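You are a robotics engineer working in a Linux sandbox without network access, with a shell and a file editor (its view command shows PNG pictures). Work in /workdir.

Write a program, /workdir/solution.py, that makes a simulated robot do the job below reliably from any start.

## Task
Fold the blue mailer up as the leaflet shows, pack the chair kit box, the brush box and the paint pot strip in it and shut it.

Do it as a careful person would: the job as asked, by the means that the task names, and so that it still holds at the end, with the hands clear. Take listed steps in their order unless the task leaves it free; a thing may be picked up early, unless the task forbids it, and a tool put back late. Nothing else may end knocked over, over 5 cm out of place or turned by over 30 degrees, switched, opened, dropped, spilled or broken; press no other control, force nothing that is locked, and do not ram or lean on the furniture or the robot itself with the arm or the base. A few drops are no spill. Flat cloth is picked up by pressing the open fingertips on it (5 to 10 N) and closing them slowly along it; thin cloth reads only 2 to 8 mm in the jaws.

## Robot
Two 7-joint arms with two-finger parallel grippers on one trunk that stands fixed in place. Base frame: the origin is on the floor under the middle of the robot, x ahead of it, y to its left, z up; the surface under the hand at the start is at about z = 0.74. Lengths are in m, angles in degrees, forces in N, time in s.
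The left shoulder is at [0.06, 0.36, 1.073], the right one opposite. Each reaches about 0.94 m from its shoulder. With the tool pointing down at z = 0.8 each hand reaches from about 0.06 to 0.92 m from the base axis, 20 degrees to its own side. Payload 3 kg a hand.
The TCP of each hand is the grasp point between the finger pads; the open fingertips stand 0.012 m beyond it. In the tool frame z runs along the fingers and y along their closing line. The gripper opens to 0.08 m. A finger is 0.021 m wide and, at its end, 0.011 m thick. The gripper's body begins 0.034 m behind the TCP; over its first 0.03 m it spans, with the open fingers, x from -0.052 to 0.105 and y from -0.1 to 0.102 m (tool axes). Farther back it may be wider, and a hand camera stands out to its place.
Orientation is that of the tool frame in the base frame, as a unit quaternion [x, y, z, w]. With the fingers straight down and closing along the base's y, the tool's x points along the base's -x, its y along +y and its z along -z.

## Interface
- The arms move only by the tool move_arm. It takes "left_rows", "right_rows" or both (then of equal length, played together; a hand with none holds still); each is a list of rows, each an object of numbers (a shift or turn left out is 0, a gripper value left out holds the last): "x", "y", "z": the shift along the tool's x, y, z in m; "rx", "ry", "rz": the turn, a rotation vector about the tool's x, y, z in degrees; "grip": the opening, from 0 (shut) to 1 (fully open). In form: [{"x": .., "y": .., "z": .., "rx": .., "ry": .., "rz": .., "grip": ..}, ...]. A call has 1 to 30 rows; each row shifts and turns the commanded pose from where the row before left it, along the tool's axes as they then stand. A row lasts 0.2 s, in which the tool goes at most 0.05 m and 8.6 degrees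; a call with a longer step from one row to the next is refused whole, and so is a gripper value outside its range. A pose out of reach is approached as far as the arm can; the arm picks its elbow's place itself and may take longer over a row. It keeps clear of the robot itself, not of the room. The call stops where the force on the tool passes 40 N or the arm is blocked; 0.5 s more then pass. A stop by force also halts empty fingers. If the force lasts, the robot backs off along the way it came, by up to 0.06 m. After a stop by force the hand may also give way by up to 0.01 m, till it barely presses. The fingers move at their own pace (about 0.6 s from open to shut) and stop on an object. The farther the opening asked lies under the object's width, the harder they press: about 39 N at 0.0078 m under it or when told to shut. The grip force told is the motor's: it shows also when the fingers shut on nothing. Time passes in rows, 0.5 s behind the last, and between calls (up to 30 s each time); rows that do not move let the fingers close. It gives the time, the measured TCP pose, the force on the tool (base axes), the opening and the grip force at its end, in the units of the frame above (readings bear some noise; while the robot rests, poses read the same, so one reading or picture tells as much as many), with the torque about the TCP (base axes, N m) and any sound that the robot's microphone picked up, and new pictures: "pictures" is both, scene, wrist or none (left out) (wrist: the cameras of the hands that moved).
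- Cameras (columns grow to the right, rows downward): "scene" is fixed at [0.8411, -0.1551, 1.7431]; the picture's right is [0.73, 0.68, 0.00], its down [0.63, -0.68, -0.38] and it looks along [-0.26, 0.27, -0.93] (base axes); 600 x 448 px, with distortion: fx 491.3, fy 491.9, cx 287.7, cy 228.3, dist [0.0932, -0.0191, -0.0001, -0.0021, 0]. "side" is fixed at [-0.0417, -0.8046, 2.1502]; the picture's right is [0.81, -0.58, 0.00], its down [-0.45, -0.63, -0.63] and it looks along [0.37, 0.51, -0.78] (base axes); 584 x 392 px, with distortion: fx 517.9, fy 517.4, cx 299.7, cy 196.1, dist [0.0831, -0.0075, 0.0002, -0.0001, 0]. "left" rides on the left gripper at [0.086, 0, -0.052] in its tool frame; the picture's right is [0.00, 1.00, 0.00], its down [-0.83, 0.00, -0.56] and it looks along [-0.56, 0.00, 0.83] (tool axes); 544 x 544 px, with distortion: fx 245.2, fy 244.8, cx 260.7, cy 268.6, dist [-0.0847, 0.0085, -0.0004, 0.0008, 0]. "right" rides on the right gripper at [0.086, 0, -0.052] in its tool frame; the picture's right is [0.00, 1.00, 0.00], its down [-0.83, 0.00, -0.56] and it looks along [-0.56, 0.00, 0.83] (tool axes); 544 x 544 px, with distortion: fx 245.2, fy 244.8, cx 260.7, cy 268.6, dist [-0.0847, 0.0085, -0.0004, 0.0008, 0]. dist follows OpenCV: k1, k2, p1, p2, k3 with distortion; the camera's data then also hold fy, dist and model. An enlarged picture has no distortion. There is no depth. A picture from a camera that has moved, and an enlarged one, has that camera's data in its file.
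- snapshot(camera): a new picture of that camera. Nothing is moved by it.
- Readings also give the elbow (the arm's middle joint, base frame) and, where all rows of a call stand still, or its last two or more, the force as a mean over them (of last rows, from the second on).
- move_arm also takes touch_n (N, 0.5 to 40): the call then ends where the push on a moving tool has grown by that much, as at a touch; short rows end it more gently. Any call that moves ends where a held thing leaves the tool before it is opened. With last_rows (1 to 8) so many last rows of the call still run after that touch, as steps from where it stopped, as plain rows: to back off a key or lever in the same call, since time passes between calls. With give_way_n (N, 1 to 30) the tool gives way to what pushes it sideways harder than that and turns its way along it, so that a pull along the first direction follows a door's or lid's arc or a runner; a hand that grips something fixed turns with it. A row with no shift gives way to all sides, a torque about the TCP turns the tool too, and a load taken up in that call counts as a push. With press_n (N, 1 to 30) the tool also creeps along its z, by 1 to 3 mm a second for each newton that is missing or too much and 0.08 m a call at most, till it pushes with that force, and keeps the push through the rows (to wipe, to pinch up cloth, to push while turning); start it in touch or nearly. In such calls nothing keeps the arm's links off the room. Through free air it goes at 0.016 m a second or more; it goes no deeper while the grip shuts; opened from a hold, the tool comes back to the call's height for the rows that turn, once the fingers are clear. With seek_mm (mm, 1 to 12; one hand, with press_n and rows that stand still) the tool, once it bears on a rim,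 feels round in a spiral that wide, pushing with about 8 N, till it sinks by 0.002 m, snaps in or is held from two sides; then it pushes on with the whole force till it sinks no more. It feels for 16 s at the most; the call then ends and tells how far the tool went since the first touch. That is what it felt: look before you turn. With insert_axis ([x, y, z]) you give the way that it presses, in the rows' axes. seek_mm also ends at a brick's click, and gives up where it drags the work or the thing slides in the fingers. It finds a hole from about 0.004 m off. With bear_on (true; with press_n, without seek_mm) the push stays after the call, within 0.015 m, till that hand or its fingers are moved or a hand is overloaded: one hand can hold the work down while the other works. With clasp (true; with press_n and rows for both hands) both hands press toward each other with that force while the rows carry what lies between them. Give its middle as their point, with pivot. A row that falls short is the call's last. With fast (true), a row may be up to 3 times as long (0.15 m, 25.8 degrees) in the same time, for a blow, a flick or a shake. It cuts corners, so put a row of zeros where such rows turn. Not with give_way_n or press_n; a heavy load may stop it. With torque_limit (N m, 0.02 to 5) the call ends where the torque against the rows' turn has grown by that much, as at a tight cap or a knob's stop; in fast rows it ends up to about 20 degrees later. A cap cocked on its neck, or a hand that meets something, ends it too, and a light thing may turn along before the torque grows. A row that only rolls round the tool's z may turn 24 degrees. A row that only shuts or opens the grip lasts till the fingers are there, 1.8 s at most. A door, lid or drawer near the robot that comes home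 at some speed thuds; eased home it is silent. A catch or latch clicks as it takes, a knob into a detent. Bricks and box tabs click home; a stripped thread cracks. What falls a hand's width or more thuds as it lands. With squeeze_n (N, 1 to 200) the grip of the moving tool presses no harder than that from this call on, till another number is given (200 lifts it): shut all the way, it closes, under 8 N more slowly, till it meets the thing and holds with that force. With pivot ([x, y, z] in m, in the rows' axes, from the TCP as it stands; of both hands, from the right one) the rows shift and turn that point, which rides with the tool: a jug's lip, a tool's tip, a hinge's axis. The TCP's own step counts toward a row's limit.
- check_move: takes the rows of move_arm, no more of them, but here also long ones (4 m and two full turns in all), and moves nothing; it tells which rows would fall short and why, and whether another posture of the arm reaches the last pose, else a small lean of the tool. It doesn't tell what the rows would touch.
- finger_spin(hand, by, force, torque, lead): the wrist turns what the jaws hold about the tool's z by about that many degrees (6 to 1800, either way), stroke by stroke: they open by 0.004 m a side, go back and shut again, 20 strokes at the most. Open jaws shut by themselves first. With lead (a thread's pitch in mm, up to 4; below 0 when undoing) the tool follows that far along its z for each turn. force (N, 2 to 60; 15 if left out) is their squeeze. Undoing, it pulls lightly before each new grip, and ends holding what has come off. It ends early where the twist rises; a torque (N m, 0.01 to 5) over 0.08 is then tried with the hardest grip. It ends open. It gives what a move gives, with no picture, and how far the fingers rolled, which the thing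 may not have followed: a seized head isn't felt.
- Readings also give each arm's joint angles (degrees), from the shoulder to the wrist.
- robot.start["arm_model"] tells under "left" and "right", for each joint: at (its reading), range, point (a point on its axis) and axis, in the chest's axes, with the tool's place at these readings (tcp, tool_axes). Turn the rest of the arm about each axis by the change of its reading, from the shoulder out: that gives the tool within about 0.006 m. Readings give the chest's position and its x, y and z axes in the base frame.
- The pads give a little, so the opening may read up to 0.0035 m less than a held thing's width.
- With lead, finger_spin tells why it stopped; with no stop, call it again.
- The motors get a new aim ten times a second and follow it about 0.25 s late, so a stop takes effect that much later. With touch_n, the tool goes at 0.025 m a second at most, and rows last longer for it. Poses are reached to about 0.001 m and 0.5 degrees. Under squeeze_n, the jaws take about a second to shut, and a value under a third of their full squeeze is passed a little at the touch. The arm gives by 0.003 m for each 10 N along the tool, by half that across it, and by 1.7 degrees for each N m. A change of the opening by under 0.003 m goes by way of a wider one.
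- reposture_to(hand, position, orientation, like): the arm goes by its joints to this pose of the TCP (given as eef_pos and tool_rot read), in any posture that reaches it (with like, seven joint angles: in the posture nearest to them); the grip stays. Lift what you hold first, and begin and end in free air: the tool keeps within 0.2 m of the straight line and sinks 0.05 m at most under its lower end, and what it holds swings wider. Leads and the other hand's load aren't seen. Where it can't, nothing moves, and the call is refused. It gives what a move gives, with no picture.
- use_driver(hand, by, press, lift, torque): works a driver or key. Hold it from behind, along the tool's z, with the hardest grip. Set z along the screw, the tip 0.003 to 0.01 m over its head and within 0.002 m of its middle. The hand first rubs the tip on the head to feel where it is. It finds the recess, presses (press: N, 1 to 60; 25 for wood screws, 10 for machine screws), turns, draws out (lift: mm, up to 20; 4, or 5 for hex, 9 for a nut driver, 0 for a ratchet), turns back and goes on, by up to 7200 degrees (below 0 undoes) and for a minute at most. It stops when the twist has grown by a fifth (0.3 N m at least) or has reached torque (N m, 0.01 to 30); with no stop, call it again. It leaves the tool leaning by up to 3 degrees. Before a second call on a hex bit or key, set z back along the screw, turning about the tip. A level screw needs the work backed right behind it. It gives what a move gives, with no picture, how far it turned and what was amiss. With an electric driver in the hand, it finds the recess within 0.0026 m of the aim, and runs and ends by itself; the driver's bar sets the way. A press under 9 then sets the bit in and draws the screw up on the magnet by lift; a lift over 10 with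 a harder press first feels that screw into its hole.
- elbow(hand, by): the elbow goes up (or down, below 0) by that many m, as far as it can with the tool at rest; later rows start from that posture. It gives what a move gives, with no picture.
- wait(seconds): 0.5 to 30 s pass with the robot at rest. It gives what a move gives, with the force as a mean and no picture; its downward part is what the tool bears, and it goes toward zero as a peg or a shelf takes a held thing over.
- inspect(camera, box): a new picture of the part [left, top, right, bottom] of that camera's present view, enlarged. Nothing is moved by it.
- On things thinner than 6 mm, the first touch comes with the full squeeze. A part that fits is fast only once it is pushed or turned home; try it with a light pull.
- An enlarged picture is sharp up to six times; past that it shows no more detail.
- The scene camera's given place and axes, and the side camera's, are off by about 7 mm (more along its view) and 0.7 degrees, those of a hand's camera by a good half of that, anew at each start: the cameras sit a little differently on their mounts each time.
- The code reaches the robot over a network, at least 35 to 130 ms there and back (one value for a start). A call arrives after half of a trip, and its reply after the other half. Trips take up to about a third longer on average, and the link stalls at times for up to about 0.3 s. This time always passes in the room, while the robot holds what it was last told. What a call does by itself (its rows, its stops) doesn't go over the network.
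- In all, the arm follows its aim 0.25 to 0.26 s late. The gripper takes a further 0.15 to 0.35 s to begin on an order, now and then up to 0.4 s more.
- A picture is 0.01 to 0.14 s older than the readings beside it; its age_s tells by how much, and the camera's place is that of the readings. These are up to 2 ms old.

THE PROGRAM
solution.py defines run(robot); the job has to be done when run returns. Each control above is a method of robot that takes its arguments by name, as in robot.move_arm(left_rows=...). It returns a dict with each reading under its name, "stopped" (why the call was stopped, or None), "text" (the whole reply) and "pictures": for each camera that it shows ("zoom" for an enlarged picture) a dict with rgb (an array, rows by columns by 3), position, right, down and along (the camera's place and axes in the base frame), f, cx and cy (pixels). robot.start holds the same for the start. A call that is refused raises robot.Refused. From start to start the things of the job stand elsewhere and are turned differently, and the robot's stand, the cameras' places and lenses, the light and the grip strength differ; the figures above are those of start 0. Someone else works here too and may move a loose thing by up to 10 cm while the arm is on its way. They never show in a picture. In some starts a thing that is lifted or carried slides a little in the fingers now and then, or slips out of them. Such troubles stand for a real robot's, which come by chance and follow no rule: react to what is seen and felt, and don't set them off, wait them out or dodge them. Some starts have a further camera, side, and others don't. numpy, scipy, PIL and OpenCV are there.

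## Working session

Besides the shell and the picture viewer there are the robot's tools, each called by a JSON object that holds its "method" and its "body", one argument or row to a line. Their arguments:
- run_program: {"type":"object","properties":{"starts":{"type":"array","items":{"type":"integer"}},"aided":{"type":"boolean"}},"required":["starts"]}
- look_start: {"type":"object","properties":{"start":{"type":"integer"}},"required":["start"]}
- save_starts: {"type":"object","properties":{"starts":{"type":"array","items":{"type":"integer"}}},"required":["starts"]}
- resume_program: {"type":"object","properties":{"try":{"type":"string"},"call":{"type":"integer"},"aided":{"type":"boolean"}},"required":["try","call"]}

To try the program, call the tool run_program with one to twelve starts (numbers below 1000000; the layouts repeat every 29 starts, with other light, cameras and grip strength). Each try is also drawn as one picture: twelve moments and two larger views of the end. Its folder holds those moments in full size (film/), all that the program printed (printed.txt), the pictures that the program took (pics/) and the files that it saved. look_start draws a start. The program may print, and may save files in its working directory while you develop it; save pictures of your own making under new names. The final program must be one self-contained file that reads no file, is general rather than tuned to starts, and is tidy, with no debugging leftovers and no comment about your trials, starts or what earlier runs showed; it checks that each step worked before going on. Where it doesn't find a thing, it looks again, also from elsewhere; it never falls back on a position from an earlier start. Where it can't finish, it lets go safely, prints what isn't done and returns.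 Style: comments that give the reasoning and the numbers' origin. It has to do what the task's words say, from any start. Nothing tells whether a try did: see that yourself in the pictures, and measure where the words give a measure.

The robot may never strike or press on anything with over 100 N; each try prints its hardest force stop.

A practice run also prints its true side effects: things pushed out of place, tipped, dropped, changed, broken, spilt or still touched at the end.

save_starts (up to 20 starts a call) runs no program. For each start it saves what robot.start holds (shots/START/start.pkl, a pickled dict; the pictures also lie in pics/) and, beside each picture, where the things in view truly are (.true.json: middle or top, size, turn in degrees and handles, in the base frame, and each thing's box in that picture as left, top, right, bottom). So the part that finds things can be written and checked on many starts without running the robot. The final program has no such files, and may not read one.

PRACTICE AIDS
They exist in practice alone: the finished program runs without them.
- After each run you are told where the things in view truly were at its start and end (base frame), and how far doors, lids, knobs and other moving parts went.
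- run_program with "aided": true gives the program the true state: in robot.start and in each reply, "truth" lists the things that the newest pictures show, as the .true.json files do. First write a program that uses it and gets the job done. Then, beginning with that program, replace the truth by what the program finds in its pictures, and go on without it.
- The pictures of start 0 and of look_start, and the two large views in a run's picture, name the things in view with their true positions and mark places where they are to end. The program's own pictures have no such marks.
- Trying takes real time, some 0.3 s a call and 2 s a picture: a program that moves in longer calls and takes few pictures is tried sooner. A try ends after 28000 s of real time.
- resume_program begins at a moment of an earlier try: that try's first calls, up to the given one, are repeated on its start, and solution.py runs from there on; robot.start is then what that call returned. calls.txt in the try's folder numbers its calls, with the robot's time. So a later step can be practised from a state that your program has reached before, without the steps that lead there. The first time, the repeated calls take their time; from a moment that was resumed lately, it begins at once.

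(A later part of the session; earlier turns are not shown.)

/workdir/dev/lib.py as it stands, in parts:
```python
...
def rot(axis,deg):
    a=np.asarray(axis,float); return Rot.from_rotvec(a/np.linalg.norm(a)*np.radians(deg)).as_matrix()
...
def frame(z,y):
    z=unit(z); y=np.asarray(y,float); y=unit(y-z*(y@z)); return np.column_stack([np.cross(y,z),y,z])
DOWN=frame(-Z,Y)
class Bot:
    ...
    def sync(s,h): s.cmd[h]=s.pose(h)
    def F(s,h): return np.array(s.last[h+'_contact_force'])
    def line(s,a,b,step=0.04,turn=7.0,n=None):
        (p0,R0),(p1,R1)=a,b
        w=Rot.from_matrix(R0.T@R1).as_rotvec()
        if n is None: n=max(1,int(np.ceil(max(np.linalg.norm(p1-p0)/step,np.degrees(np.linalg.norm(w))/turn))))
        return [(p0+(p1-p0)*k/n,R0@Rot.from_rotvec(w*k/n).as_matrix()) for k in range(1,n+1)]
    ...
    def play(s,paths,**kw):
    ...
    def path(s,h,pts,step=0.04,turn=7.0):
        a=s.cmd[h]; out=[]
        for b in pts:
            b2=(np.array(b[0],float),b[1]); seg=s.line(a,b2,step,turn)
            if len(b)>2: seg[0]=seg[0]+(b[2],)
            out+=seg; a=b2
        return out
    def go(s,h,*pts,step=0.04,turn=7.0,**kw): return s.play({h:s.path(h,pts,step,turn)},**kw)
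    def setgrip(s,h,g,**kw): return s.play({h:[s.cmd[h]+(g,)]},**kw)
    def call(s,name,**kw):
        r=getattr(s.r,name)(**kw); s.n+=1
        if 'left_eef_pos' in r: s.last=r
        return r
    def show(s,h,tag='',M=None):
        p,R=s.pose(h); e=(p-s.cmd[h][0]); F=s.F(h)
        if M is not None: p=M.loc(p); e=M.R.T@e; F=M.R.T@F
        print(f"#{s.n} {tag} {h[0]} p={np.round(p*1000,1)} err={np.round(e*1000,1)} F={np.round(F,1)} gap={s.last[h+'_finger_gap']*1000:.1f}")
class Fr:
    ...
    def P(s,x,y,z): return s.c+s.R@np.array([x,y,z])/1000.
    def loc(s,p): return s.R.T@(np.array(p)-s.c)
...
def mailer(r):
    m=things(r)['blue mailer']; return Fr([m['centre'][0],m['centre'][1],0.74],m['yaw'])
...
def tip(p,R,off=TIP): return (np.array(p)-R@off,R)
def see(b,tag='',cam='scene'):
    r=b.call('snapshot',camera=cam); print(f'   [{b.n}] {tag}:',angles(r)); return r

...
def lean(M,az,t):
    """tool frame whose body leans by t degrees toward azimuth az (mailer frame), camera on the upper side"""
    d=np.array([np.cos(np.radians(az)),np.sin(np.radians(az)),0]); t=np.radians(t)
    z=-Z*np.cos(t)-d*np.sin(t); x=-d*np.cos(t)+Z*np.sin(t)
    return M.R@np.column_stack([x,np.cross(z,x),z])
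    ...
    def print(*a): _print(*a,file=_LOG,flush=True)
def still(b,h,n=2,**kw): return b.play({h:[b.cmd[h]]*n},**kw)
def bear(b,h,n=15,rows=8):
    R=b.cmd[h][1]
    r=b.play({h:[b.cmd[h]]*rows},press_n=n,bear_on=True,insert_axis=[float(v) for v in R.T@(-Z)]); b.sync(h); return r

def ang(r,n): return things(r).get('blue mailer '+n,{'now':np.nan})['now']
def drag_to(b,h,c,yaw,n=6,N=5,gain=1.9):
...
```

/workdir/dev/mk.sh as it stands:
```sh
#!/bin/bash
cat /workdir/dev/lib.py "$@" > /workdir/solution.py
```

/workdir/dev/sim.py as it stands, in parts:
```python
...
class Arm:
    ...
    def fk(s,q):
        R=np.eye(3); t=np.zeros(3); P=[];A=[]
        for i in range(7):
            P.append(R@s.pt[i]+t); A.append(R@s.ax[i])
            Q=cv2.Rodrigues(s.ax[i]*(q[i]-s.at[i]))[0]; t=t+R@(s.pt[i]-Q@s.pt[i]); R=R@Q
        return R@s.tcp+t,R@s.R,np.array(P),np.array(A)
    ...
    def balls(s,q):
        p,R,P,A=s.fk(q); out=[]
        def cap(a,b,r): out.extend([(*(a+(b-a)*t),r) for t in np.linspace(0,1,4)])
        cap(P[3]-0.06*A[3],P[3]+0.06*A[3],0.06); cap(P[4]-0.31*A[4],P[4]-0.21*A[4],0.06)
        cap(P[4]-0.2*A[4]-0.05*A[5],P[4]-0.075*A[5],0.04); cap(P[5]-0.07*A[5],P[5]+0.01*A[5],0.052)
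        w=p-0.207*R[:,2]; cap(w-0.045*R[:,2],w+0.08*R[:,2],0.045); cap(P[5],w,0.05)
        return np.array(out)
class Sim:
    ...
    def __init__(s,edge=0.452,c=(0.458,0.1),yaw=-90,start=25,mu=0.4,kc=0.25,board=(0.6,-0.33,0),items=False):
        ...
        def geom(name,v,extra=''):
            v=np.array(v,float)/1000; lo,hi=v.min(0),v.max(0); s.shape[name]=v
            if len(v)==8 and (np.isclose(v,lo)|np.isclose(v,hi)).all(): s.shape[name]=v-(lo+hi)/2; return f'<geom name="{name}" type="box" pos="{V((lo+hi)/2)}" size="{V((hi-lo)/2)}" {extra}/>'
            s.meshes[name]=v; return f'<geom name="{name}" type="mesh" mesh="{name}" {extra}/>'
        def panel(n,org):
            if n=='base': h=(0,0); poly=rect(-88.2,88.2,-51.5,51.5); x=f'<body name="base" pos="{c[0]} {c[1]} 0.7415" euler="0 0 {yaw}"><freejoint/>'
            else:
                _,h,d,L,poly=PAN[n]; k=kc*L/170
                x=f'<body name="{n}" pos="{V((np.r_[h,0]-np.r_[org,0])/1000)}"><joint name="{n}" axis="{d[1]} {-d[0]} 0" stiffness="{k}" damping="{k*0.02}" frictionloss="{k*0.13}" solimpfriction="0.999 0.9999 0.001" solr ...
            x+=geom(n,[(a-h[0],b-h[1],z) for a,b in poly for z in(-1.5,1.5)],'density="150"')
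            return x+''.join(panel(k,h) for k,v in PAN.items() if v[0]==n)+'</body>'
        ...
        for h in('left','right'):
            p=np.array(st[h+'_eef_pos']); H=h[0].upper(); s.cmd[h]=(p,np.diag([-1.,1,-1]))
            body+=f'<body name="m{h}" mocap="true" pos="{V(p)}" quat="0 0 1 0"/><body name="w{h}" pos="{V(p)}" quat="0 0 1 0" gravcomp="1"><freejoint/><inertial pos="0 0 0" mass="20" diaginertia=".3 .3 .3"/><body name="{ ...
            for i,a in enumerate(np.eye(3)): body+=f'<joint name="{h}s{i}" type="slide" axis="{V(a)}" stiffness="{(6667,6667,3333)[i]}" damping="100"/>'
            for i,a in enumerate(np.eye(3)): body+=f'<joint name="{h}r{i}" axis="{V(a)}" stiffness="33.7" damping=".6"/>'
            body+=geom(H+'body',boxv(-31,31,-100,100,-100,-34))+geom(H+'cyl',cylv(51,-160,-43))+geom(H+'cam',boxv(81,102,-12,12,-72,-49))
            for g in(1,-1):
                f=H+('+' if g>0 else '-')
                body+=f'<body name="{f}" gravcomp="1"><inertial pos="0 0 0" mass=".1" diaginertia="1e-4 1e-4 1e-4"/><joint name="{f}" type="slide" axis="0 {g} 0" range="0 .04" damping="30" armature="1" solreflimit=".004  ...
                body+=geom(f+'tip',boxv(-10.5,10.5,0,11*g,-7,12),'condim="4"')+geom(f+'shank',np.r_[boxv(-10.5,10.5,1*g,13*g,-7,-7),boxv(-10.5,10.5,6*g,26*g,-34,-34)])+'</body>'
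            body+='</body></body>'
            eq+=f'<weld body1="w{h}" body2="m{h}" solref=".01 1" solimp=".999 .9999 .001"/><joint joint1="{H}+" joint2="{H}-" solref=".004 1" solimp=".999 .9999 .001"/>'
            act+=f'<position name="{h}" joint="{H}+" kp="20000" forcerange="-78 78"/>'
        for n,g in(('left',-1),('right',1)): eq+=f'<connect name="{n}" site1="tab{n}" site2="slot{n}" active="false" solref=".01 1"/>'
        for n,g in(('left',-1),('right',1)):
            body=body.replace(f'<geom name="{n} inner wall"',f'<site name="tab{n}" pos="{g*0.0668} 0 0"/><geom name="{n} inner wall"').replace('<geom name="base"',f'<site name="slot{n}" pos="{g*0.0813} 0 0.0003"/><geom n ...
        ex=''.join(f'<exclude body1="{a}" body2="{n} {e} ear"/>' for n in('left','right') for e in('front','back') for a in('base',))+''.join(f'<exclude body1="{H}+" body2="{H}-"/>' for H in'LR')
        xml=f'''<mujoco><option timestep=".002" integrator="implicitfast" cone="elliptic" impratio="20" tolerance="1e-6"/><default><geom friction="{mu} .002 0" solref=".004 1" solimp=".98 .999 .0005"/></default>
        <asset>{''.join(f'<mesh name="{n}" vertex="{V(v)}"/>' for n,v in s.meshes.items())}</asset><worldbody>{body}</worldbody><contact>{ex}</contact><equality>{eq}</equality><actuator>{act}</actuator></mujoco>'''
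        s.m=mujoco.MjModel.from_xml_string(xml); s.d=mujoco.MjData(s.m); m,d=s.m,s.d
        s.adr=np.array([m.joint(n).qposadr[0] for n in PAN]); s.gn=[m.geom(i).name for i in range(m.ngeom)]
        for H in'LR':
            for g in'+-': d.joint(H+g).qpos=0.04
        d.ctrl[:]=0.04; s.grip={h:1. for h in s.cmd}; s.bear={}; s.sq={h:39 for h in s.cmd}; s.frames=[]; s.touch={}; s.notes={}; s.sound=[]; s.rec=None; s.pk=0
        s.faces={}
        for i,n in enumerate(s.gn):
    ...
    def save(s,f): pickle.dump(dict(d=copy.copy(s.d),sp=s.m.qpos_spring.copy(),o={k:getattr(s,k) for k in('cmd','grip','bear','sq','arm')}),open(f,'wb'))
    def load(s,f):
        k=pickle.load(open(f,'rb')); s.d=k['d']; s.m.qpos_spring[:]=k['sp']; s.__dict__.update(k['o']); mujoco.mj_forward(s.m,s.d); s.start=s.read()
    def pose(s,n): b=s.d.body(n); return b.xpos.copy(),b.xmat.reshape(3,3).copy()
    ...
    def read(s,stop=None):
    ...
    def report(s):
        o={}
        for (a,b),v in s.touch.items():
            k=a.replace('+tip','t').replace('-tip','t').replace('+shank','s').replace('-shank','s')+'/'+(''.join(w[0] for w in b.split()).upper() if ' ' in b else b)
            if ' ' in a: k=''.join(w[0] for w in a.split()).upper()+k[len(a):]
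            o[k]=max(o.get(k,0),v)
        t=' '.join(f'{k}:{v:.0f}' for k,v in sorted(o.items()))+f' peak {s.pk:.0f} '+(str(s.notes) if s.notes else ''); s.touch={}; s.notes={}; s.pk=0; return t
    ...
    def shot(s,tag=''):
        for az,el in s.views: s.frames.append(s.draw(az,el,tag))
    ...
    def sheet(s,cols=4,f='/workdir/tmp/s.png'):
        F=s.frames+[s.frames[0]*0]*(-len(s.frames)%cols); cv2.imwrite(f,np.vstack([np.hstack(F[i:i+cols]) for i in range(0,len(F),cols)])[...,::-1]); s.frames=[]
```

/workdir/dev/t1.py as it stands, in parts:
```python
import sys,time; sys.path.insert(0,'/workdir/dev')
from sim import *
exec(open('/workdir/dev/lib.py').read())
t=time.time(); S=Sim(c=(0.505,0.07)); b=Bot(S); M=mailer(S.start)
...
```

```bash
cd /workdir; python3 - <<'E'
s=open('dev/sim.py').read()
s=s.replace("p,R,P,A=s.fk(q); out=[]","p,R,P,A=s.fk(q); out=[]; A[4]*=np.sign(A[4]@(P[4]-P[3]))")
open('dev/sim.py','w').write(s)
import sys,time; sys.path.insert(0,'dev')
import mujoco
for name,rep in dict(base=[],mesh=[("if len(v)==8 and","if 0 and")],sparse=[('tolerance="1e-6"','tolerance="1e-6" jacobian="sparse"')],tol=[('tolerance="1e-6"','tolerance="1e-4" ls_iterations="10" iterations="15"')],pyr=[('cone="elliptic"','cone="pyramidal"')]).items():
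    t=s
    for a,b in rep: t=t.replace(a,b)
    g={}; exec(t,g); S=g['Sim'](c=(0.505,0.07)); t0=time.time(); mujoco.mj_step(S.m,S.d,nstep=1000); print(name,time.time()-t0,S.d.ncon,S.d.nefc,S.d.solver_niter[:3])
E
```

```text
base 0.333942174911499 60 210 [1 0 0]
mesh 0.3819277286529541 56 198 [1 0 0]
sparse 0.27268266677856445 60 210 [1 0 0]
tol 0.13467884063720703 0 30 [4 1 0]
pyr 0.4349043369293213 19 106 [4 0 0]
```

```bash
cd /workdir; sed -i 's/tolerance="1e-6"/tolerance="1e-6" jacobian="sparse"/; s/timestep=".002"/timestep=".0025"/; s/nstep=5/nstep=4/; s/solref=".004 1"/solref=".005 1"/g; s/solreffriction="0.004 1"/solreffriction="0.005 1"/; s/solreflimit=".004 1"/solreflimit=".005 1"/' dev/sim.py
cat > dev/ch.py <<'E'
OTHER={'left':'right','right':'left'}; SIDE={'left':-1,'right':1}
def cs(a): return np.cos(np.radians(a)),np.sin(np.radians(a))
PX,PR,OB,CAMIN=45,54,30,1
def hold(M,h,a,hy=-51.5,hz=1.5,wall=None,r=PR,back=0):
    """pinch on the front wall; hinge at (hy,hz), tool plane at angle a, wall at angle wall"""
    s=SIDE[h]; c,n=cs(a if wall is None else wall)
    R=M.R@rot(X,90-a)@rot(Y,s*OB)@frame(-Z,Y*s*CAMIN)
    return (M.P(s*PX,hy-r*c,hz+r*n)-back/1000*R[:,2],R)
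def park(b,h):
    b.go(h,((0.45,-0.42*SIDE[h],1.05),DOWN))
def pin(b,h,M,x,y,az,t,N):
    R=lean(M,az,t); b.go(h,tip(M.P(x,y,110),R)+(0,),tip(M.P(x,y,30),R)); b.go(h,tip(M.P(x,y,9),R),step=0.02); bear(b,h,N); b.show(h,'pin',M)
def unpin(b,h):
    p,R=b.cmd[h]; b.go(h,(p+0.02*Z,R),(p+np.array([0,-0.08*SIDE[h],0.14]),R))
def fork(b,M,st):
    h='right'; pin(b,'left',M,-50,20,170,30,20)
    p,R=hold(M,h,35,wall=-8)
    b.go(h,(p+np.array([-0.03,0,0.1]),R,0.9),(p+np.array([-0.035,0,0.0]),R),step=0.03); b.go(h,(p,R),step=0.01)
    b.go(h,hold(M,h,35,wall=20),step=0.005)
    b.play({h:[(q[0],q[1],0.9*(1-k/11)) for k,q in enumerate(b.line(b.cmd[h],hold(M,h,40),n=12))]}); still(b,h,3); b.show(h,'pinch',M); st('pinch')
    unpin(b,'left')
    b.play({h:[hold(M,h,a) for a in range(45,91,5)]}); b.show(h,'up',M); st('up')
def backwall(b,M,E,st):
    h='right'
    N=Fr([E-0.010-0.1186,max(0.02,M.c[1]-0.06),0.74],-90)
    b.go(h,hold(M,h,90,hz=8),hold(N,h,90,hy=-49.5,hz=25),step=0.02); st('out')
    pin(b,'left',N,-35,195,180,35,25); st('pinned')
    def link(be,ph,a):
        return hold(N,h,a,118.6-67.1*cs(be)[0]-103*cs(ph)[0],1.5-67.1*cs(be)[1]+103*cs(ph)[1])
    for t0,t1 in((0.15,0.4),(0.45,0.7),(0.75,1)):
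        b.play({h:[link(72*t,12+66*t,90+5*t) for t in np.linspace(t0,t1,6)]}); b.show(h,'link',N); b.show('left','',N); st(f'fold {t1}')
    b.play({h:[link(72*t,12+66*t,90+5*t) for t in np.linspace(0.95,0.55,6)]}); st('back')
    unpin(b,'left'); st('free')
    B=Fr([E+0.085,M.c[1],0.74],-90)
    p,R=b.cmd[h]; b.go(h,(p+0.075*Z,R),hold(B,h,90,hz=95),step=0.03); st('over')
    b.go(h,hold(B,h,90),step=0.01); b.show(h,'down',B); st('down')
    return B
E
cat > dev/rs.py <<'E'
import sys,time,builtins; sys.path.insert(0,'/workdir/dev')
from sim import *
import re
exec(open('/workdir/dev/lib.py').read()); exec(open('/workdir/dev/ch.py').read())
def print(*a): builtins.print(re.sub(r' [A-Z]+=-?[012]\b','',' '.join(map(str,a))))
def st(tag):
    see(b,tag); print('      ',S.report()); S.shot(tag)
def begin(load=None,**kw):
    global S,b
    S=Sim(**kw)
    if load: S.load(f'/workdir/tmp/{load}.pkl')
    b=Bot(S); b.cmd=dict(S.cmd)
exec(sys.stdin.read())
E
python3 dev/rs.py <<'E'
E=0.452; begin(c=(E+0.0615,0.1),edge=E); M=mailer(S.start); S.views=((-115,20),); S.scale=750
park(b,'left'); fork(b,M,st); B=backwall(b,M,E,st); S.sheet(); S.save('tmp/s1.pkl')
E
```

```text
#4 pin l p=[-56.2  21.1  18.5] err=[0. 0. 0.] F=[ 5.2 -0.9 20. ] gap=-0.0
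#9 pinch r p=[ 45.  -92.8  36.1] err=[ 0.   0.  -0.1] F=[ 0.2 -0.  -0.7] gap=2.6
   [10] pinch: FW=40 | [0.5137, 0.1003, 0.7415] yaw -89.9 tilt 0
       Lt/base:11 Rt/FW:40 peak 21 {'REACH right': 224, 'lim right j5': 164, 'low right': 38, 'lim right j2': 99}
#12 up r p=[ 45.1 -51.6  56. ] err=[ 0.1 -0.1  0.5] F=[-0.4 -0.5  2. ] gap=2.6
   [13] up: FW=89 | [0.5138, 0.1002, 0.7417] yaw -89.9 tilt 0
       Rt/FW:39 peak 19 {'REACH right': 559, 'lim right j2': 99}
   [15] out: BW=10 FW=78 | [0.3247, 0.0402, 0.7544] yaw -90.0 tilt 12
       Rt/FW:40 peak 2 {'REACH right': 572, 'lim right j2': 99}
#18 pin l p=[-42.2 194.9  18.7] err=[0. 0. 0.] F=[ 5.8 -0.1 24.9] gap=-0.0
   [19] pinned: BW=10 FW=77 | [0.3247, 0.0403, 0.7543] yaw -89.9 tilt 12
       Lt/lid:13 Rt/FW:39 peak 26 {'REACH right': 576, 'lim right j2': 99}
#20 link r p=[ 45.3 -19.9  87.7] err=[ 0.3 -0.8  0.6] F=[ 1.1 -5.7  2.2] gap=2.6
#20  l p=[-42.6 195.1  18.7] err=[-0.4  0.2 -0. ] F=[ 3.6  1.3 25. ] gap=-0.0
   [21] fold 0.4: BW=64 FW=55 L=-27 | [0.3417, 0.04, 0.7425] yaw -89.7 tilt 37
       Lt/lid:13 Rt/FW:43 peak 8 {'REACH right': 553, 'lim right j2': 99}
#22 link r p=[45.2 24.1 91.8] err=[ 0.2 -0.8  0.6] F=[ 0.3 -5.2  2.5] gap=2.6
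#22  l p=[-42.8 195.2  18.7] err=[-0.6  0.2 -0. ] F=[ 2.7  1.6 25. ] gap=-0.0
   [23] fold 0.7: BW=106 FW=37 L=-49 | [0.3707, 0.0401, 0.7345] yaw -89.6 tilt 58
       Lt/lid:13 Rt/FW:42 peak 7 {'REACH right': 549, 'lim right j2': 99}
#24 link r p=[45.  80.1 93.8] err=[-0.  -1.1  1.5] F=[-2.1 -7.3  6.8] gap=2.7
#24  l p=[-42.9 195.2  18.7] err=[-0.8  0.3 -0. ] F=[ 2.   1.8 25. ] gap=-0.0
   [25] fold 1: BW=146 FW=18 LBE=-20 L=-68 RBE=-18 | [0.4073, 0.0402, 0.7297] yaw -89.5 tilt 79
       LBE/LOW:24 Lt/lid:13 RBE/ROW:48 Rt/FW:43 peak 10 {'REACH right': 580, 'lim right j2': 99}
   [27] back: BW=88 FW=44 LBE=-7 L=-40 RBE=-7 | [0.356, 0.0404, 0.7371] yaw -89.8 tilt 48
       LBE/LOW:12 Lt/lid:13 RBE/ROW:34 Rt/FW:42 peak 10 {'REACH right': 573, 'lim right j2': 99}
   [29] free: BW=88 FW=44 LBE=-7 L=-40 RBE=-7 | [0.3561, 0.0405, 0.7372] yaw -90.0 tilt 48
       Lt/lid:1 Rt/FW:39 peak 24 {'REACH right': 540, 'lim right j2': 99}
   [31] over: BW=79 FW=39 LBE=-7 L=-40 RBE=-7 | [0.5177, 0.1002, 0.7947] yaw -90.0 tilt 51
       Rt/FW:39 peak 2 {'REACH right': 620, 'lim right j2': 99}
#32 down r p=[ 45.1 -51.6  56. ] err=[ 0.1 -0.1  0.5] F=[-0.  -0.9  2.1] gap=2.6
   [33] down: BW=76 FW=89 LBE=-3 L=-42 RBE=-3 | [0.5373, 0.1003, 0.7418] yaw -90.0 tilt 0
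       Rt/FW:40 peak 3 {'REACH right': 619, 'lim right j2': 99}
```

View /workdir/tmp/s.png

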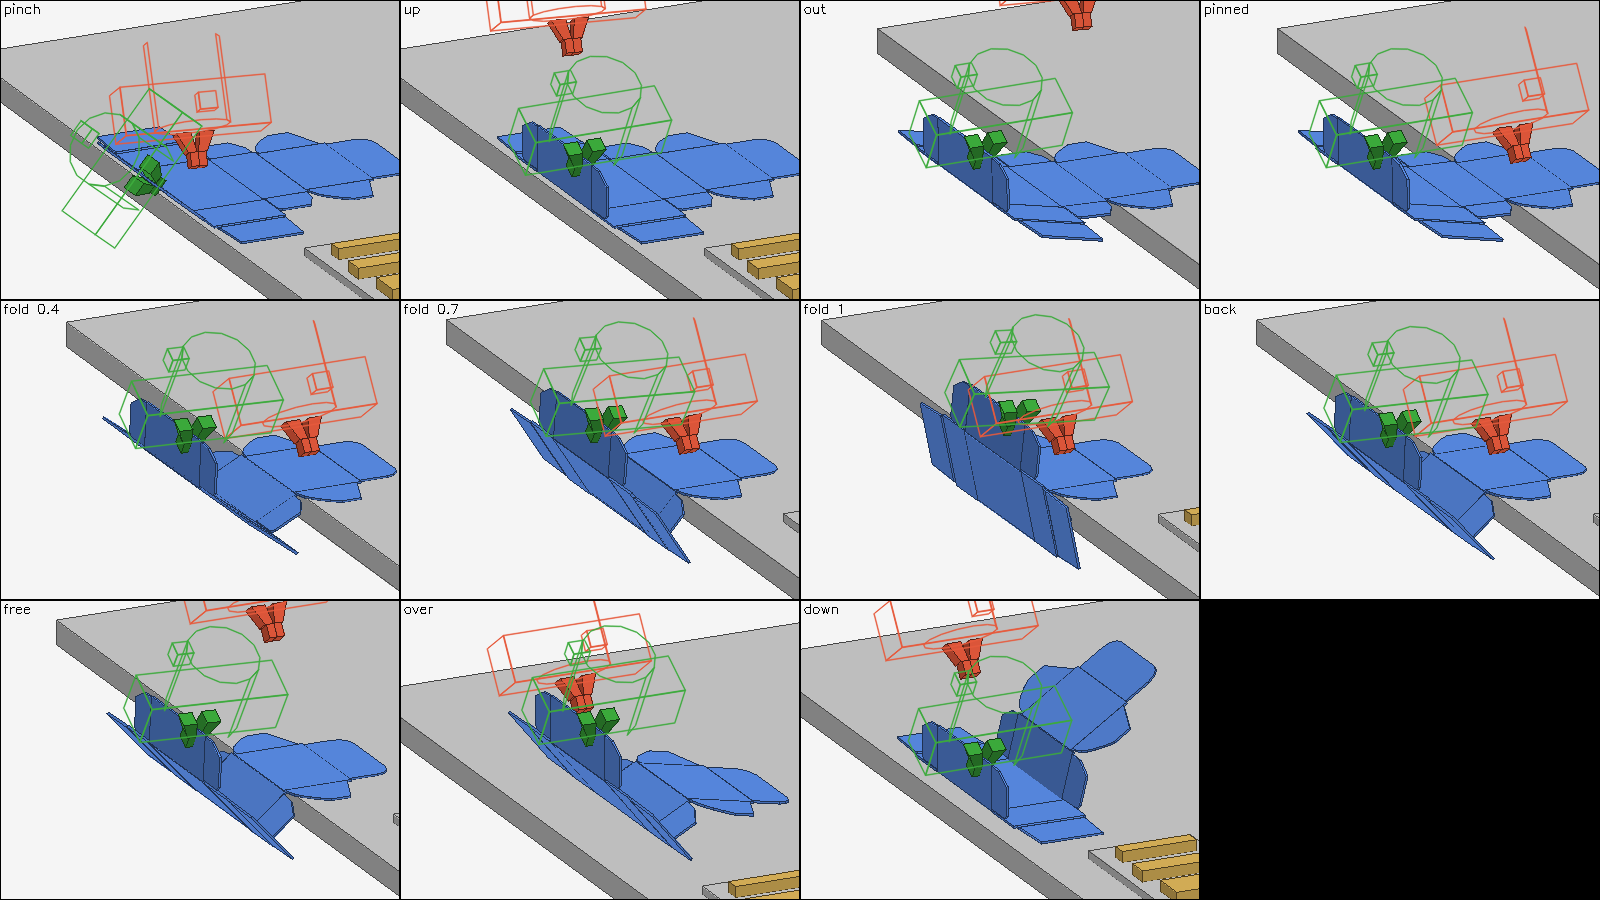

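```bash
cd /workdir; cat >> dev/rs.py <<'E'
E
sed -i 's/^exec(sys.stdin.read())//' dev/rs.py; cat >> dev/rs.py <<'E'
def arm(h): return Arm(pickle.load(open('/workdir/shots/25/start.pkl','rb'))['arm_model'][h])
def scan(h,poses,seeds=10,seed=0):
    """best worst-case joint margin along a pose sequence"""
    A=arm(h); rng=np.random.default_rng(seed); best=(-999,None,None)
    for k in range(seeds):
        q=np.radians([20,20,10,120,rng.uniform(-130,130),60,rng.uniform(-180,100)]); q,e=A.ik(*poses[0],q=q,n=40)
        if e>0.002 or abs(q[2])>2: continue
        worst=999; Q=[]; low=9
        for p in poses:
            q,e=A.ik(*p,q=q,n=14); Q.append(np.round(np.degrees(q)).astype(int)); k=A.balls(q); low=min(low,(k[:,2]-k[:,3]).min()-0.74)
            worst=min(worst,-e*1000 if e>0.002 else np.degrees(np.minimum(q-A.rng[:,0],A.rng[:,1]-q)).min())
        if worst>best[0]: best=(round(worst),Q,round(low*1000))
    return best
exec(sys.stdin.read())
E
python3 dev/rs.py <<'E'
for CAMIN in (1,-1):
  for OB in (0,30):
    for E,y0 in((0.35,0.05),(0.35,0.25),(0.45,0.1),(0.55,0.15)):
        M=Fr([E+0.0615,y0,0.74],-90); N=Fr([E-0.128,max(0.02,y0-0.06),0.74],-90); h='right'
        P=[hold(M,h,35,wall=-8),hold(M,h,40),hold(M,h,65),hold(M,h,90),hold(N,h,90,hz=25),hold(N,h,95,80,40)]
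        w,Q,low=scan(h,P,6); print(CAMIN,OB,E,y0,w,low,Q and (Q[0],Q[3]))
E
```

```text
1 0 0.35 0.05 12 22 (array([  47,   35,   21,  140, -109,   64, -102]), array([   2,   29,   42,  138,  -46,   27, -187]))
1 0 0.35 0.25 27 22 (array([  62,   50,   17,  106,  -93,   63, -122]), array([  25,   49,   40,  103,  -44,   45, -182]))
1 0 0.45 0.1 16 22 (array([  46,   40,   14,  126, -112,   56, -111]), array([   2,   43,   44,  117,  -48,   39, -193]))
1 0 0.55 0.15 9 22 (array([  48,   48,    5,  107, -109,   46, -121]), array([   5,   58,   46,   91,  -50,   53, -200]))
1 30 0.35 0.05 3 12 (array([  59,   32,    5,  149, -151,   62,  -73]), array([  -5,   40,   35,  130, -123,   -7, -125]))
1 30 0.35 0.25 4 12 (array([ 132,   87,  -55,  123,   13,  -26, -171]), array([  18,   50,   35,  115,  -64,    3, -169]))
1 30 0.45 0.1 3 12 (array([  47,   37,    6,  133, -159,   52,  -79]), array([  30,   45,    1,  102, -121,  -30, -111]))
1 30 0.55 0.15 -130 12 (array([  33,   47,   14,  112, -162,   41,  -89]), array([  38,   67,  -13,   55, -130,  -33,  -86]))
-1 0 0.35 0.05 10 22 (array([  52,   34,   17,  140, -108,   62,   79]), array([ 14,  25,  32, 140, -35,  23, -14]))
-1 0 0.35 0.25 42 22 (array([ 77,  48,   0, 106, -84,  53,  58]), array([ 37,  43,  26, 105, -28,  39, -10]))
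-1 0 0.45 0.1 22 22 (array([  52,   39,    8,  126, -111,   53,   70]), array([ 16,  36,  28, 119, -31,  33, -23]))
-1 0 0.55 0.15 40 22 (array([  66,   49,  -15,  106, -101,   34,   62]), array([ 24,  48,  22,  94, -23,  43, -33]))
-1 30 0.35 0.05 8 12 (array([  33,   35,   25,  150, -155,   68,   96]), array([ -11,   42,   40,  134, -109,   -3,   38]))
-1 30 0.35 0.25 10 12 (array([  54,   46,   18,  118, -136,   53,   84]), array([ 18,  50,  35, 115, -64,   3,  11]))
-1 30 0.45 0.1 2 12 (array([  26,   41,   24,  134, -161,   56,   89]), array([  32,   45,   -2,  102, -119,  -31,   67]))
-1 30 0.55 0.15 1 12 (array([  20,   50,   26,  113, -163,   44,   80]), array([ -9,  63,  50, 105, -47,  20, -30]))
```

```bash
cd /workdir; python3 - <<'E'
s=open('dev/lib.py').read()
s=s.replace("""gap={s.last[h+'_finger_gap']*1000:.1f}")""","""gap={s.last[h+'_finger_gap']*1000:.1f} q={np.round(s.last[h+'_joint angles']).astype(int).tolist()}")""")
open('dev/lib.py','w').write(s)
E
sed -i 's/^PX,PR,OB,CAMIN=.*/PX,PR,OB,CAMIN=55,54,20,-1/' dev/ch.py
cat > dev/e13.py <<'E'
def run(robot):
    global OB
    b=Bot(robot); out=[]
    for y0 in (0.1,):
      M=Fr([0.52,y0,0.84],-90)
      for h in('right','left'):
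        w=OTHER[h]; s=SIDE[w]
        for OB,yy,R in((0,-51,frame(-Z,-Y*s)),(20,-51,frame(-Z,-Y*s)),(35,-51,frame(-Z,-Y*s)),(20,30,frame(-Z,-Y*s)),(0,100,frame(-Z,-X)),(20,100,frame(-Z,-X))):
            R=M.R@R
            b.go(w,(M.P(s*300,yy,60),R)); b.go(h,hold(M,h,90)); b.sync(h)
            r=b.go(w,(M.P(s*(65 if yy<0 else 45),yy,45),R),step=0.01)
            b.show(w,f'OB {OB}',M); b.show(h,'',M); out.append((r['stopped'],r['left_joint angles'],r['right_joint angles']))
            b.sync(w); b.go(w,(M.P(s*300,yy,60),R))
        b.go(h,(M.P(-s*300,0,60),DOWN))
    pickle.dump(out,open('gap.pkl','wb'))
E
dev/mk.sh dev/ch.py dev/e13.py
```

```text
(no output)
```

{"method": "run_program", "body": {
  "starts": [25]
}}

```text
start 25: the program ran to its end; ended at 143 s after 50 calls; force stops 0; side effects: none; picture: runs/026_start25/film.png
truly, at the start (base frame, m): blue mailer middle [0.596, 0.073, 0.741], turned -99.0 degrees; chair kit box middle [0.525, -0.408, 0.76], turned -6.0 degrees; blue mailer inside top [0.6, 0.073, 0.743], turned -99.0 degrees; brush box middle [0.534, -0.324, 0.76], turned -6.0 degrees; paint pot strip middle [0.542, -0.249, 0.76], turned -6.0 degrees; blue mailer left back ear middle [0.694, 0.167, 0.741], turned to 0.0 degrees (shut 90.0, open 0.0); blue mailer left outer wall middle [0.614, 0.194, 0.741], turned to -0.0 degrees (shut 90.0, open 0.0); blue mailer back wall middle [0.68, 0.061, 0.741], turned to -0.0 degrees (shut 90.0, open 0.0); blue mailer left wall top middle [0.619, 0.231, 0.741], turned to -0.0 degrees (shut 90.0, open 0.0); blue mailer left front ear middle [0.529, 0.192, 0.741], turned to -0.0 degrees (shut 90.0, open 0.0); blue mailer left inner wall middle [0.625, 0.266, 0.741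], turned to -0.0 degrees (shut 90.0, open 0.0); blue mailer left lid wing middle [0.777, 0.149, 0.741], turned to 0.0 degrees (shut 90.0, open 0.0); blue mailer front wall middle [0.512, 0.086, 0.741], turned to 0.0 degrees (shut 90.0, open 0.0); blue mailer lid middle [0.762, 0.048, 0.741], turned to -0.0 degrees (shut 90.0, open 0.0); blue mailer right back ear middle [0.662, -0.045, 0.741], turned to 0.0 degrees (shut 90.0, open 0.0); blue mailer right outer wall middle [0.578, -0.047, 0.741], turned to -0.0 degrees (shut 90.0, open 0.0)
truly, at the end (base frame, m): blue mailer middle [0.596, 0.073, 0.741], turned -99.0 degrees; chair kit box middle [0.525, -0.408, 0.76], turned -6.0 degrees; blue mailer inside top [0.6, 0.073, 0.743], turned -99.0 degrees; brush box middle [0.534, -0.324, 0.76], turned -6.0 degrees; paint pot strip middle [0.542, -0.249, 0.76], turned -6.0 degrees; blue mailer right inner wall middle [0.567, -0.119, 0.741], turned to -0.0 degrees (shut 90.0, open 0.0); blue mailer right wall top middle [0.572, -0.084, 0.741], turned to -0.0 degrees (shut 90.0, open 0.0); packing board middle [0.534, -0.324, 0.746], turned -6.0 degrees; blue mailer right outer wall middle [0.578, -0.047, 0.741], turned to -0.0 degrees (shut 90.0, open 0.0); blue mailer right back ear middle [0.662, -0.045, 0.741], turned to 0.0 degrees (shut 90.0, open 0.0); blue mailer left inner wall middle [0.625, 0.266, 0.741], turned to -0.0 degrees (shut 90.0, open 0.0); blue mailer right lid wing middle [0.747, -0.052, 0.741], turned to 0.0 degrees (shut 90.0, open 0.0); blue mailer left wall top middle [0.619, 0.231, 0.741], turned to -0.0 degrees (shut 90.0, open 0.0); blue mailer left front ear middle [0.529, 0.192, 0.741], turned to -0.0 degrees (shut 90.0, open 0.0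); blue mailer right front ear middle [0.497, -0.021, 0.741], turned to -0.0 degrees (shut 90.0, open 0.0); blue mailer left outer wall middle [0.614, 0.194, 0.741], turned to -0.0 degrees (shut 90.0, open 0.0)
truly, parts that move: blue mailer left back ear turns from 90 (shut) to 0 (open) degrees: 0 at the start, 0 to 0 on the way, 0 at the end; blue mailer left outer wall turns from 90 (shut) to 0 (open) degrees: -0 at the start, -0 to -0 on the way, -0 at the end; blue mailer back wall turns from 90 (shut) to 0 (open) degrees: -0 at the start, -0 to -0 on the way, -0 at the end; blue mailer left wall top turns from 90 (shut) to 0 (open) degrees: -0 at the start, -0 to -0 on the way, -0 at the end; blue mailer left front ear turns from 90 (shut) to 0 (open) degrees: -0 at the start, -0 to -0 on the way, -0 at the end; blue mailer left inner wall turns from 90 (shut) to 0 (open) degrees: -0 at the start, -0 to -0 on the way, -0 at the end; blue mailer left lid wing turns from 90 (shut) to 0 (open) degrees: 0 at the start, 0 to 0 on the way, 0 at the end; blue mailer front wall turns from 90 (shut) to 0 (open) degrees: 0 at the start, 0 to 0 on the way, 0 at the end
```

```bash
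cd /workdir; dev/lg | sed -E 's/err=.*gap=[0-9.]+//'; python3 dev/rs.py <<'E'
import glob
L,R=arm('left'),arm('right')
for s,l,r in pickle.load(open(sorted(glob.glob('/workdir/runs/*/gap.pkl'))[-1],'rb')):
    a,c=L.balls(np.radians(l)),R.balls(np.radians(r)); g=np.linalg.norm(a[:,None,:3]-c[None,:,:3],axis=2)-a[:,None,3]-c[None,:,3]
    i,j=np.unravel_index(g.argmin(),g.shape); print(bool(s),round(g.min()*1000),i//4,j//4)
E
```

```text
/workdir/runs/026_start25
#3 OB 0 l p=[-65.4 -50.8  45.3]  q=[128, -15, -106, 145, -26, 33, -46]
#3  r p=[ 55.  -52.8  55.5]  q=[26, 20, 19, 122, -9, 40, -39]
#7 OB 20 l p=[-64.9 -51.7  45.1]  q=[130, -13, -107, 146, -24, 33, -47]
#7  r p=[ 55.3 -50.9  56.3]  q=[11, 19, 32, 131, 15, 20, -62]
#11 OB 35 l p=[-63.2 -50.3  45.7]  q=[132, -13, -109, 145, -23, 32, -48]
#11  r p=[ 55.9 -51.7  56.3]  q=[-12, 26, 56, 134, 36, 10, -88]
#15 OB 20 l p=[-46.3  29.6  44.3]  q=[142, -30, -119, 128, -39, 43, -40]
#15  r p=[ 55.4 -51.1  54.9]  q=[11, 19, 33, 131, 17, 20, -64]
#19 OB 0 l p=[-45.2 100.5  45.4]  q=[138, -56, -108, 112, -62, 64, 58]
#19  r p=[ 54.1 -51.4  54.9]  q=[27, 20, 18, 122, -9, 40, -39]
#23 OB 20 l p=[-45.   98.5  44. ]  q=[138, -56, -108, 112, -62, 63, 58]
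#23  r p=[ 56.  -51.3  55.4]  q=[12, 18, 31, 131, 16, 20, -63]
#28 OB 0 r p=[ 65.2 -51.7  45.2]  q=[28, 20, 16, 123, -8, 38, -40]
#28  l p=[-54.1 -51.1  57.6]  q=[118, -59, -92, 139, -70, 66, -17]
#32 OB 20 r p=[ 64.5 -50.8  46.5]  q=[30, 19, 14, 123, -7, 38, -41]
#32  l p=[-55.2 -51.   54.7]  q=[108, -70, -95, 144, -73, 53, -24]
#36 OB 35 r p=[ 63.7 -51.7  44.7]  q=[29, 20, 16, 123, -9, 38, -40]
#36  l p=[-55.2 -51.2  54.8]  q=[102, -80, -100, 146, -74, 44, -32]
#40 OB 20 r p=[46.  30.3 44.2]  q=[30, 30, 11, 106, -8, 45, -45]
#40  l p=[-55.1 -52.5  56.3]  q=[108, -70, -94, 144, -73, 53, -23]
#44 OB 0 r p=[ 45.  100.4  45.1]  q=[15, 42, 26, 90, -21, 53, 48]
#44  l p=[-55.2 -51.7  55.5]  q=[118, -59, -92, 140, -70, 66, -17]
#48 OB 20 r p=[45.2 99.5 44.7]  q=[15, 41, 26, 91, -21, 52, 49]
#48  l p=[-55.  -51.6  55.5]  q=[108, -70, -95, 144, -74, 53, -24]
False 22 5 5
False 73 4 4
False 102 4 4
False 78 4 4
False 43 3 5
False 103 3 4
False 21 5 5
False 73 4 4
False 102 4 4
False 77 4 4
False 80 5 3
False 118 4 4
```

```bash
cd /workdir; cat > dev/e14.py <<'E'
def run(robot):
    b=Bot(robot); E=0.452
    def st(tag): see(b,tag,'side')
    park(b,'left'); M=drag_to(b,'right',(E+0.0615,0.07),-90)
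    fork(b,M,st); B=backwall(b,M,E,st)
    b.show('right','end',B); see(b)
E
dev/mk.sh dev/ch.py dev/e14.py
```

```text
(no output)
```

{"method": "run_program", "body": {
  "starts": [25],
  "aided": true
}}

```text
start 25: the program crashed; ended at 67 s after 42 calls; force stops 1, the hardest at 40 N; side effects: mailer front is still touched; mailer lid is still touched; picture: runs/027_start25/film.png
truly, at the start (base frame, m): blue mailer middle [0.596, 0.073, 0.741], turned -99.0 degrees; chair kit box middle [0.525, -0.408, 0.76], turned -6.0 degrees; blue mailer inside top [0.6, 0.073, 0.743], turned -99.0 degrees; brush box middle [0.534, -0.324, 0.76], turned -6.0 degrees; paint pot strip middle [0.542, -0.249, 0.76], turned -6.0 degrees; blue mailer left back ear middle [0.694, 0.167, 0.741], turned to 0.0 degrees (shut 90.0, open 0.0); blue mailer left outer wall middle [0.614, 0.194, 0.741], turned to -0.0 degrees (shut 90.0, open 0.0); blue mailer back wall middle [0.68, 0.061, 0.741], turned to -0.0 degrees (shut 90.0, open 0.0); blue mailer left wall top middle [0.619, 0.231, 0.741], turned to -0.0 degrees (shut 90.0, open 0.0); blue mailer left front ear middle [0.529, 0.192, 0.741], turned to -0.0 degrees (shut 90.0, open 0.0); blue mailer left inner wall middle [0.625, 0.266, 0.741], turned to -0.0 degrees (shut 90.0, open 0.0); blue mailer left lid wing middle [0.777, 0.149, 0.741], turned to 0.0 degrees (shut 90.0, open 0.0); blue mailer front wall middle [0.512, 0.086, 0.741], turned to 0.0 degrees (shut 90.0, open 0.0); blue mailer lid middle [0.762, 0.048, 0.741], turned to -0.0 degrees (shut 90.0, open 0.0); blue mailer right back ear middle [0.662, -0.045, 0.741], turned to 0.0 degrees (shut 90.0, open 0.0); blue mailer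 right outer wall middle [0.578, -0.047, 0.741], turned to -0.0 degrees (shut 90.0, open 0.0)
truly, at the end (base frame, m): blue mailer middle [0.324, 0.013, 0.749], turned -90.0 degrees; chair kit box middle [0.525, -0.408, 0.76], turned -6.0 degrees; blue mailer inside top [0.328, 0.013, 0.75], turned -90.0 degrees; brush box middle [0.534, -0.324, 0.76], turned -6.0 degrees; paint pot strip middle [0.542, -0.249, 0.76], turned -6.0 degrees; blue mailer lid middle [0.492, 0.014, 0.742], turned to 1.8 degrees (shut 90.0, open 0.0); blue mailer front wall middle [0.272, 0.013, 0.788], turned to 81.8 degrees (shut 90.0, open 0.0); blue mailer left lid wing middle [0.491, 0.116, 0.742], turned to 0.7 degrees (shut 90.0, open 0.0); blue mailer right front ear middle [0.273, -0.095, 0.787], turned to 0.1 degrees (shut 90.0, open 0.0); blue mailer tuck flap middle [0.572, 0.014, 0.742], turned to 0.2 degrees (shut 90.0, open 0.0); blue mailer right outer wall middle [0.325, -0.109, 0.749], turned to 0.0 degrees (shut 90.0, open 0.0); blue mailer back wall middle [0.409, 0.014, 0.743], turned to 4.6 degrees (shut 90.0, open 0.0); blue mailer left back ear middle [0.407, 0.121, 0.743], turned to 0.1 degrees (shut 90.0, open 0.0); blue mailer right wall top middle [0.325, -0.146, 0.749], turned to 0.0 degrees (shut 90.0, open 0.0); blue mailer right lid wing middle [0.492, -0.088, 0.742], turned to 0.9 degrees (shut 90.0, open 0.0); blue mailer left front ear middle [0.272, 0.121, 0.787], turned to 0.2 degrees (shut 90.0, open 0.0)
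truly, parts that move: blue mailer left back ear turns from 90 (shut) to 0 (open) degrees: 0 at the start, 0 to 0.1 on the way, 0.1 at the end; blue mailer left outer wall turns from 90 (shut) to 0 (open) degrees: -0 at the start, -0 to 0.1 on the way, -0 at the end; blue mailer back wall turns from 90 (shut) to 0 (open) degrees: -0 at the start, -0 to 4.6 on the way, 4.6 at the end; blue mailer left wall top turns from 90 (shut) to 0 (open) degrees: -0 at the start, -0 to -0 on the way, 0 at the end; blue mailer left front ear turns from 90 (shut) to 0 (open) degrees: -0 at the start, -0 to 0.2 on the way, 0.2 at the end; blue mailer left inner wall turns from 90 (shut) to 0 (open) degrees: -0 at the start, -0 to -0 on the way, -0 at the end; blue mailer left lid wing turns from 90 (shut) to 0 (open) degrees: 0 at the start, 0 to 0.7 on the way, 0.7 at the end; blue mailer front wall turns from 90 (shut) to 0 (open) degrees: 0 at the start, -0.1 to 82.1 on the way, 81.8 at the end
Traceback (most recent call last):
  File "solution.py", line 172, in run
    fork(b,M,st); B=backwall(b,M,E,st)
                    ~~~~~~~~^^^^^^^^^^
  File "solution.py", line 157, in backwall
    pin(b,'left',N,-35,195,180,35,25); st('pinned')
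    ~~~^^^^^^^^^^^^^^^^^^^^^^^^^^^^^^
  File "solution.py", line 142, in pin
    R=lean(M,az,t); b.go(h,tip(M.P(x,y,110),R)+(0,),tip(M.P(x,y,30),R)); b.go(h,tip(M.P(x,y,9),R),step=0.02); bear(b,h,N); b.show(h,'pin',M)
                                                                         ~~~~^^^^^^^^^^^^^^^^^^^^^^^^^^^^^^^
  File "solution.py", line 60, in go
    def go(s,h,*pts,step=0.04,turn=7.0,**kw): return s.play({h:s.path(h,pts,step,turn)},**kw)
                                                     ~~~~~~^^^^^^^^^^^^^^^^^^^^^^^^^^^^^^^^^^
  File "solution.py", line 45, in play
    if 'passed its limit' in s.last['stopped']: raise RuntimeError('force stop')
                                                ^^^^^^^^^^^^^^^^^^^^^^^^^^^^^^^^
RuntimeError: force stop
```

```bash
cd /workdir; dev/lg | grep -v 'down r p=\[.*gap=[78]\|dragged'
```

```text
/workdir/runs/027_start25
   [2] drag: | [0.596, 0.073, 0.741] yaw -99.0 tilt 0
   [8] drag: | [0.563, 0.072, 0.742] yaw -96.0 tilt 0
   [14] drag: | [0.527, 0.072, 0.742] yaw -93.0 tilt 0
   [20] drag: | [0.52, 0.07, 0.742] yaw -93.0 tilt 0
   [26] drag: | [0.517, 0.07, 0.742] yaw -92.0 tilt 0
#29 pin l p=[-57.3  20.6  18.1] err=[0. 0. 0.] F=[-1.6 -6.9 17.7] gap=0.1 q=[11, 34, 11, 125, 56, 29, 46]
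#34 pinch r p=[ 54.3 -93.9  36.1] err=[-0.7 -1.  -0.1] F=[1.  0.6 3.7] gap=3.6 q=[52, 28, -1, 135, -145, 39, 94]
   [35] pinch: FW=34 | [0.523, 0.068, 0.741] yaw -89.0 tilt 0
#37 up r p=[ 52.8 -51.   62.6] err=[-2.2  0.5  7.1] F=[-0.7  1.5 19.9] gap=4.2 q=[38, 42, -7, 100, -138, -32, 89]
   [38] up: FW=82 RBE=1 ROW=1 | [0.524, 0.066, 0.741] yaw -90.0 tilt 0
   [40] out: BW=5 FW=82 RBE=1 | [0.324, 0.013, 0.75] yaw -90.0 tilt 6
  stopped: stopped in row 2 (left hand): the force on the tool passed its limit at 40 
```

```bash
cd /workdir; cat > dev/ch.py <<'E'
OTHER={'left':'right','right':'left'}; SIDE={'left':-1,'right':1}
def cs(a): return np.cos(np.radians(a)),np.sin(np.radians(a))
GR={'right':dict(x=62,r=50,ob=0),'left':dict(x=55,r=52,ob=20)}
def hold(M,h,a,hy=-51.5,hz=1.5,wall=None,back=0):
    """pinch on the front wall; hinge at (hy,hz), tool plane at angle a, wall at angle wall"""
    s=SIDE[h]; c,n=cs(a if wall is None else wall); g=GR[h]
    R=M.R@rot(X,90-a)@rot(Y,s*g['ob'])@frame(-Z,-Y*s)
    return (M.P(s*g['x'],hy-g['r']*c,hz+g['r']*n)-back/1000*R[:,2],R)
def park(b,h):
    b.go(h,((0.45,-0.42*SIDE[h],1.05),DOWN))
def low(p,R):
    """pose whose lowest fingertip corner is at the height of p"""
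    return tip(np.array(p)+Z*(0.0105*abs(R[2,0])+0.011*abs(R[2,1])),R)
def pin(b,h,M,x,y,az,t,N):
    R=lean(M,az,t); b.go(h,low(M.P(x,y,110),R)+(0,),low(M.P(x,y,25),R)); b.go(h,low(M.P(x,y,8),R),step=0.01); bear(b,h,N); b.show(h,'pin',M)
def unpin(b,h):
    p,R=b.cmd[h]; b.go(h,(p+0.02*Z,R),(p+np.array([0,-0.08*SIDE[h],0.14]),R))
def seat(b,M,h,N=6):
    still(b,h,6,press_n=N,insert_axis=[float(v) for v in b.cmd[h][1].T@-Z]); b.sync(h); b.show(h,'seat',M)
    GR[h]['r']=M.loc(b.pose(h)[0])[2]*1000-1.5
def fork(b,M,st):
    h='right'; pin(b,'left',M,-45,20,170,20,25)
    p,R=hold(M,h,35,wall=-8)
    b.go(h,(p+np.array([-0.04,0,0.1]),R,0.9),(p+np.array([-0.04,0,0.0]),R),step=0.03); b.go(h,(p,R),step=0.01); st('round')
    b.go(h,hold(M,h,35,wall=20),step=0.005); st('20')
    b.play({h:[(q[0],q[1],0.9*(1-k/11)) for k,q in enumerate(b.line(b.cmd[h],hold(M,h,40),n=12))]}); still(b,h,3); b.show(h,'pinch',M); st('pinch')
    unpin(b,'left')
    b.play({h:[hold(M,h,a,hz=1.5+min(10,(a-40)/2)) for a in range(45,91,5)]}); b.show(h,'up',M); seat(b,M,h); st('up')
def backwall(b,M,E,st,BE=72,PH=78):
    h='right'
    N=Fr([E-0.010-0.1186,max(0.02,M.c[1]-0.06),0.74],-90)
    b.go(h,hold(M,h,90,hz=8),hold(N,h,90,hy=-49.5,hz=25),step=0.02); st('out')
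    pin(b,'left',N,-35,195,180,30,25); st('pinned')
    def link(t):
        be,ph=BE*t,12+(PH-12)*t
        return hold(N,h,90+5*t,118.6-67.1*cs(be)[0]-103*cs(ph)[0],1.5-67.1*cs(be)[1]+103*cs(ph)[1])
    for t0,t1 in((0.15,0.4),(0.45,0.7),(0.73,0.85),(0.88,1)):
        b.play({h:[link(t) for t in np.linspace(t0,t1,6)]}); b.show(h,'link',N); b.show('left','',N); st(f'fold {t1}')
    b.play({h:[link(t) for t in np.linspace(0.95,0.6,6)]}); st('back')
    unpin(b,'left'); st('free')
    B=Fr([E+0.085,M.c[1],0.74],-90)
    p,R=b.cmd[h]; b.go(h,(p+0.075*Z,R),hold(B,h,90,hz=95),step=0.03); st('over')
    b.go(h,hold(B,h,90,hz=5),step=0.01); seat(b,B,h); st('down')
    return B
E
cat > dev/e14.py <<'E'
def run(robot):
    b=Bot(robot); E=0.452
    def st(tag): see(b,tag,'side')
    park(b,'left'); M=drag_to(b,'right',(E+0.0615,0.07),-90)
    fork(b,M,st); M=backwall(b,M,E,st)
    h='left'
    def ear(ps,up=0):
        Q=rot(Z,-ps); c=np.array([-85,-51.5,1.5])+Q@np.array([-30,0,48+up])
        return (M.P(*c),M.R@Q@rot(Y,-10)@frame(-Z,Y))
    b.go(h,ear(0,60)+(0.5,)); b.go(h,ear(0),step=0.01); b.setgrip(h,0)
    a=0
    for t in (-55,0,45,90):
        b.play({h:[ear(u) for u in np.linspace(a,t,int(abs(t-a)/6)+2)[1:]]}); still(b,h,8)
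        T=np.array(b.last[h+'_torque'])+np.cross(b.pose(h)[0]-M.P(-85,-51.5,1.5),b.F(h))
        r=b.call('snapshot',camera='left'); held=ang(r,'left front ear')
        a=t-20*np.sign(t-a)
        g=np.linspace(0.1,1,10); b.play({h:[ear(u)+(k,) for u,k in zip(np.linspace(t,a,10),g)]}); still(b,h,2)
        r=b.call('snapshot',camera='left'); f=ang(r,'left front ear'); print(t,'held',held,'Tz',round(T[2],3),'free',f)
        if np.isnan(f): f=a
        b.play({h:[ear(u) for u in np.linspace(a,f,int(abs(f-a)/6)+2)[1:]]}); a=f; b.setgrip(h,0)
E
dev/mk.sh dev/ch.py dev/e14.py
```

```text
(no output)
```

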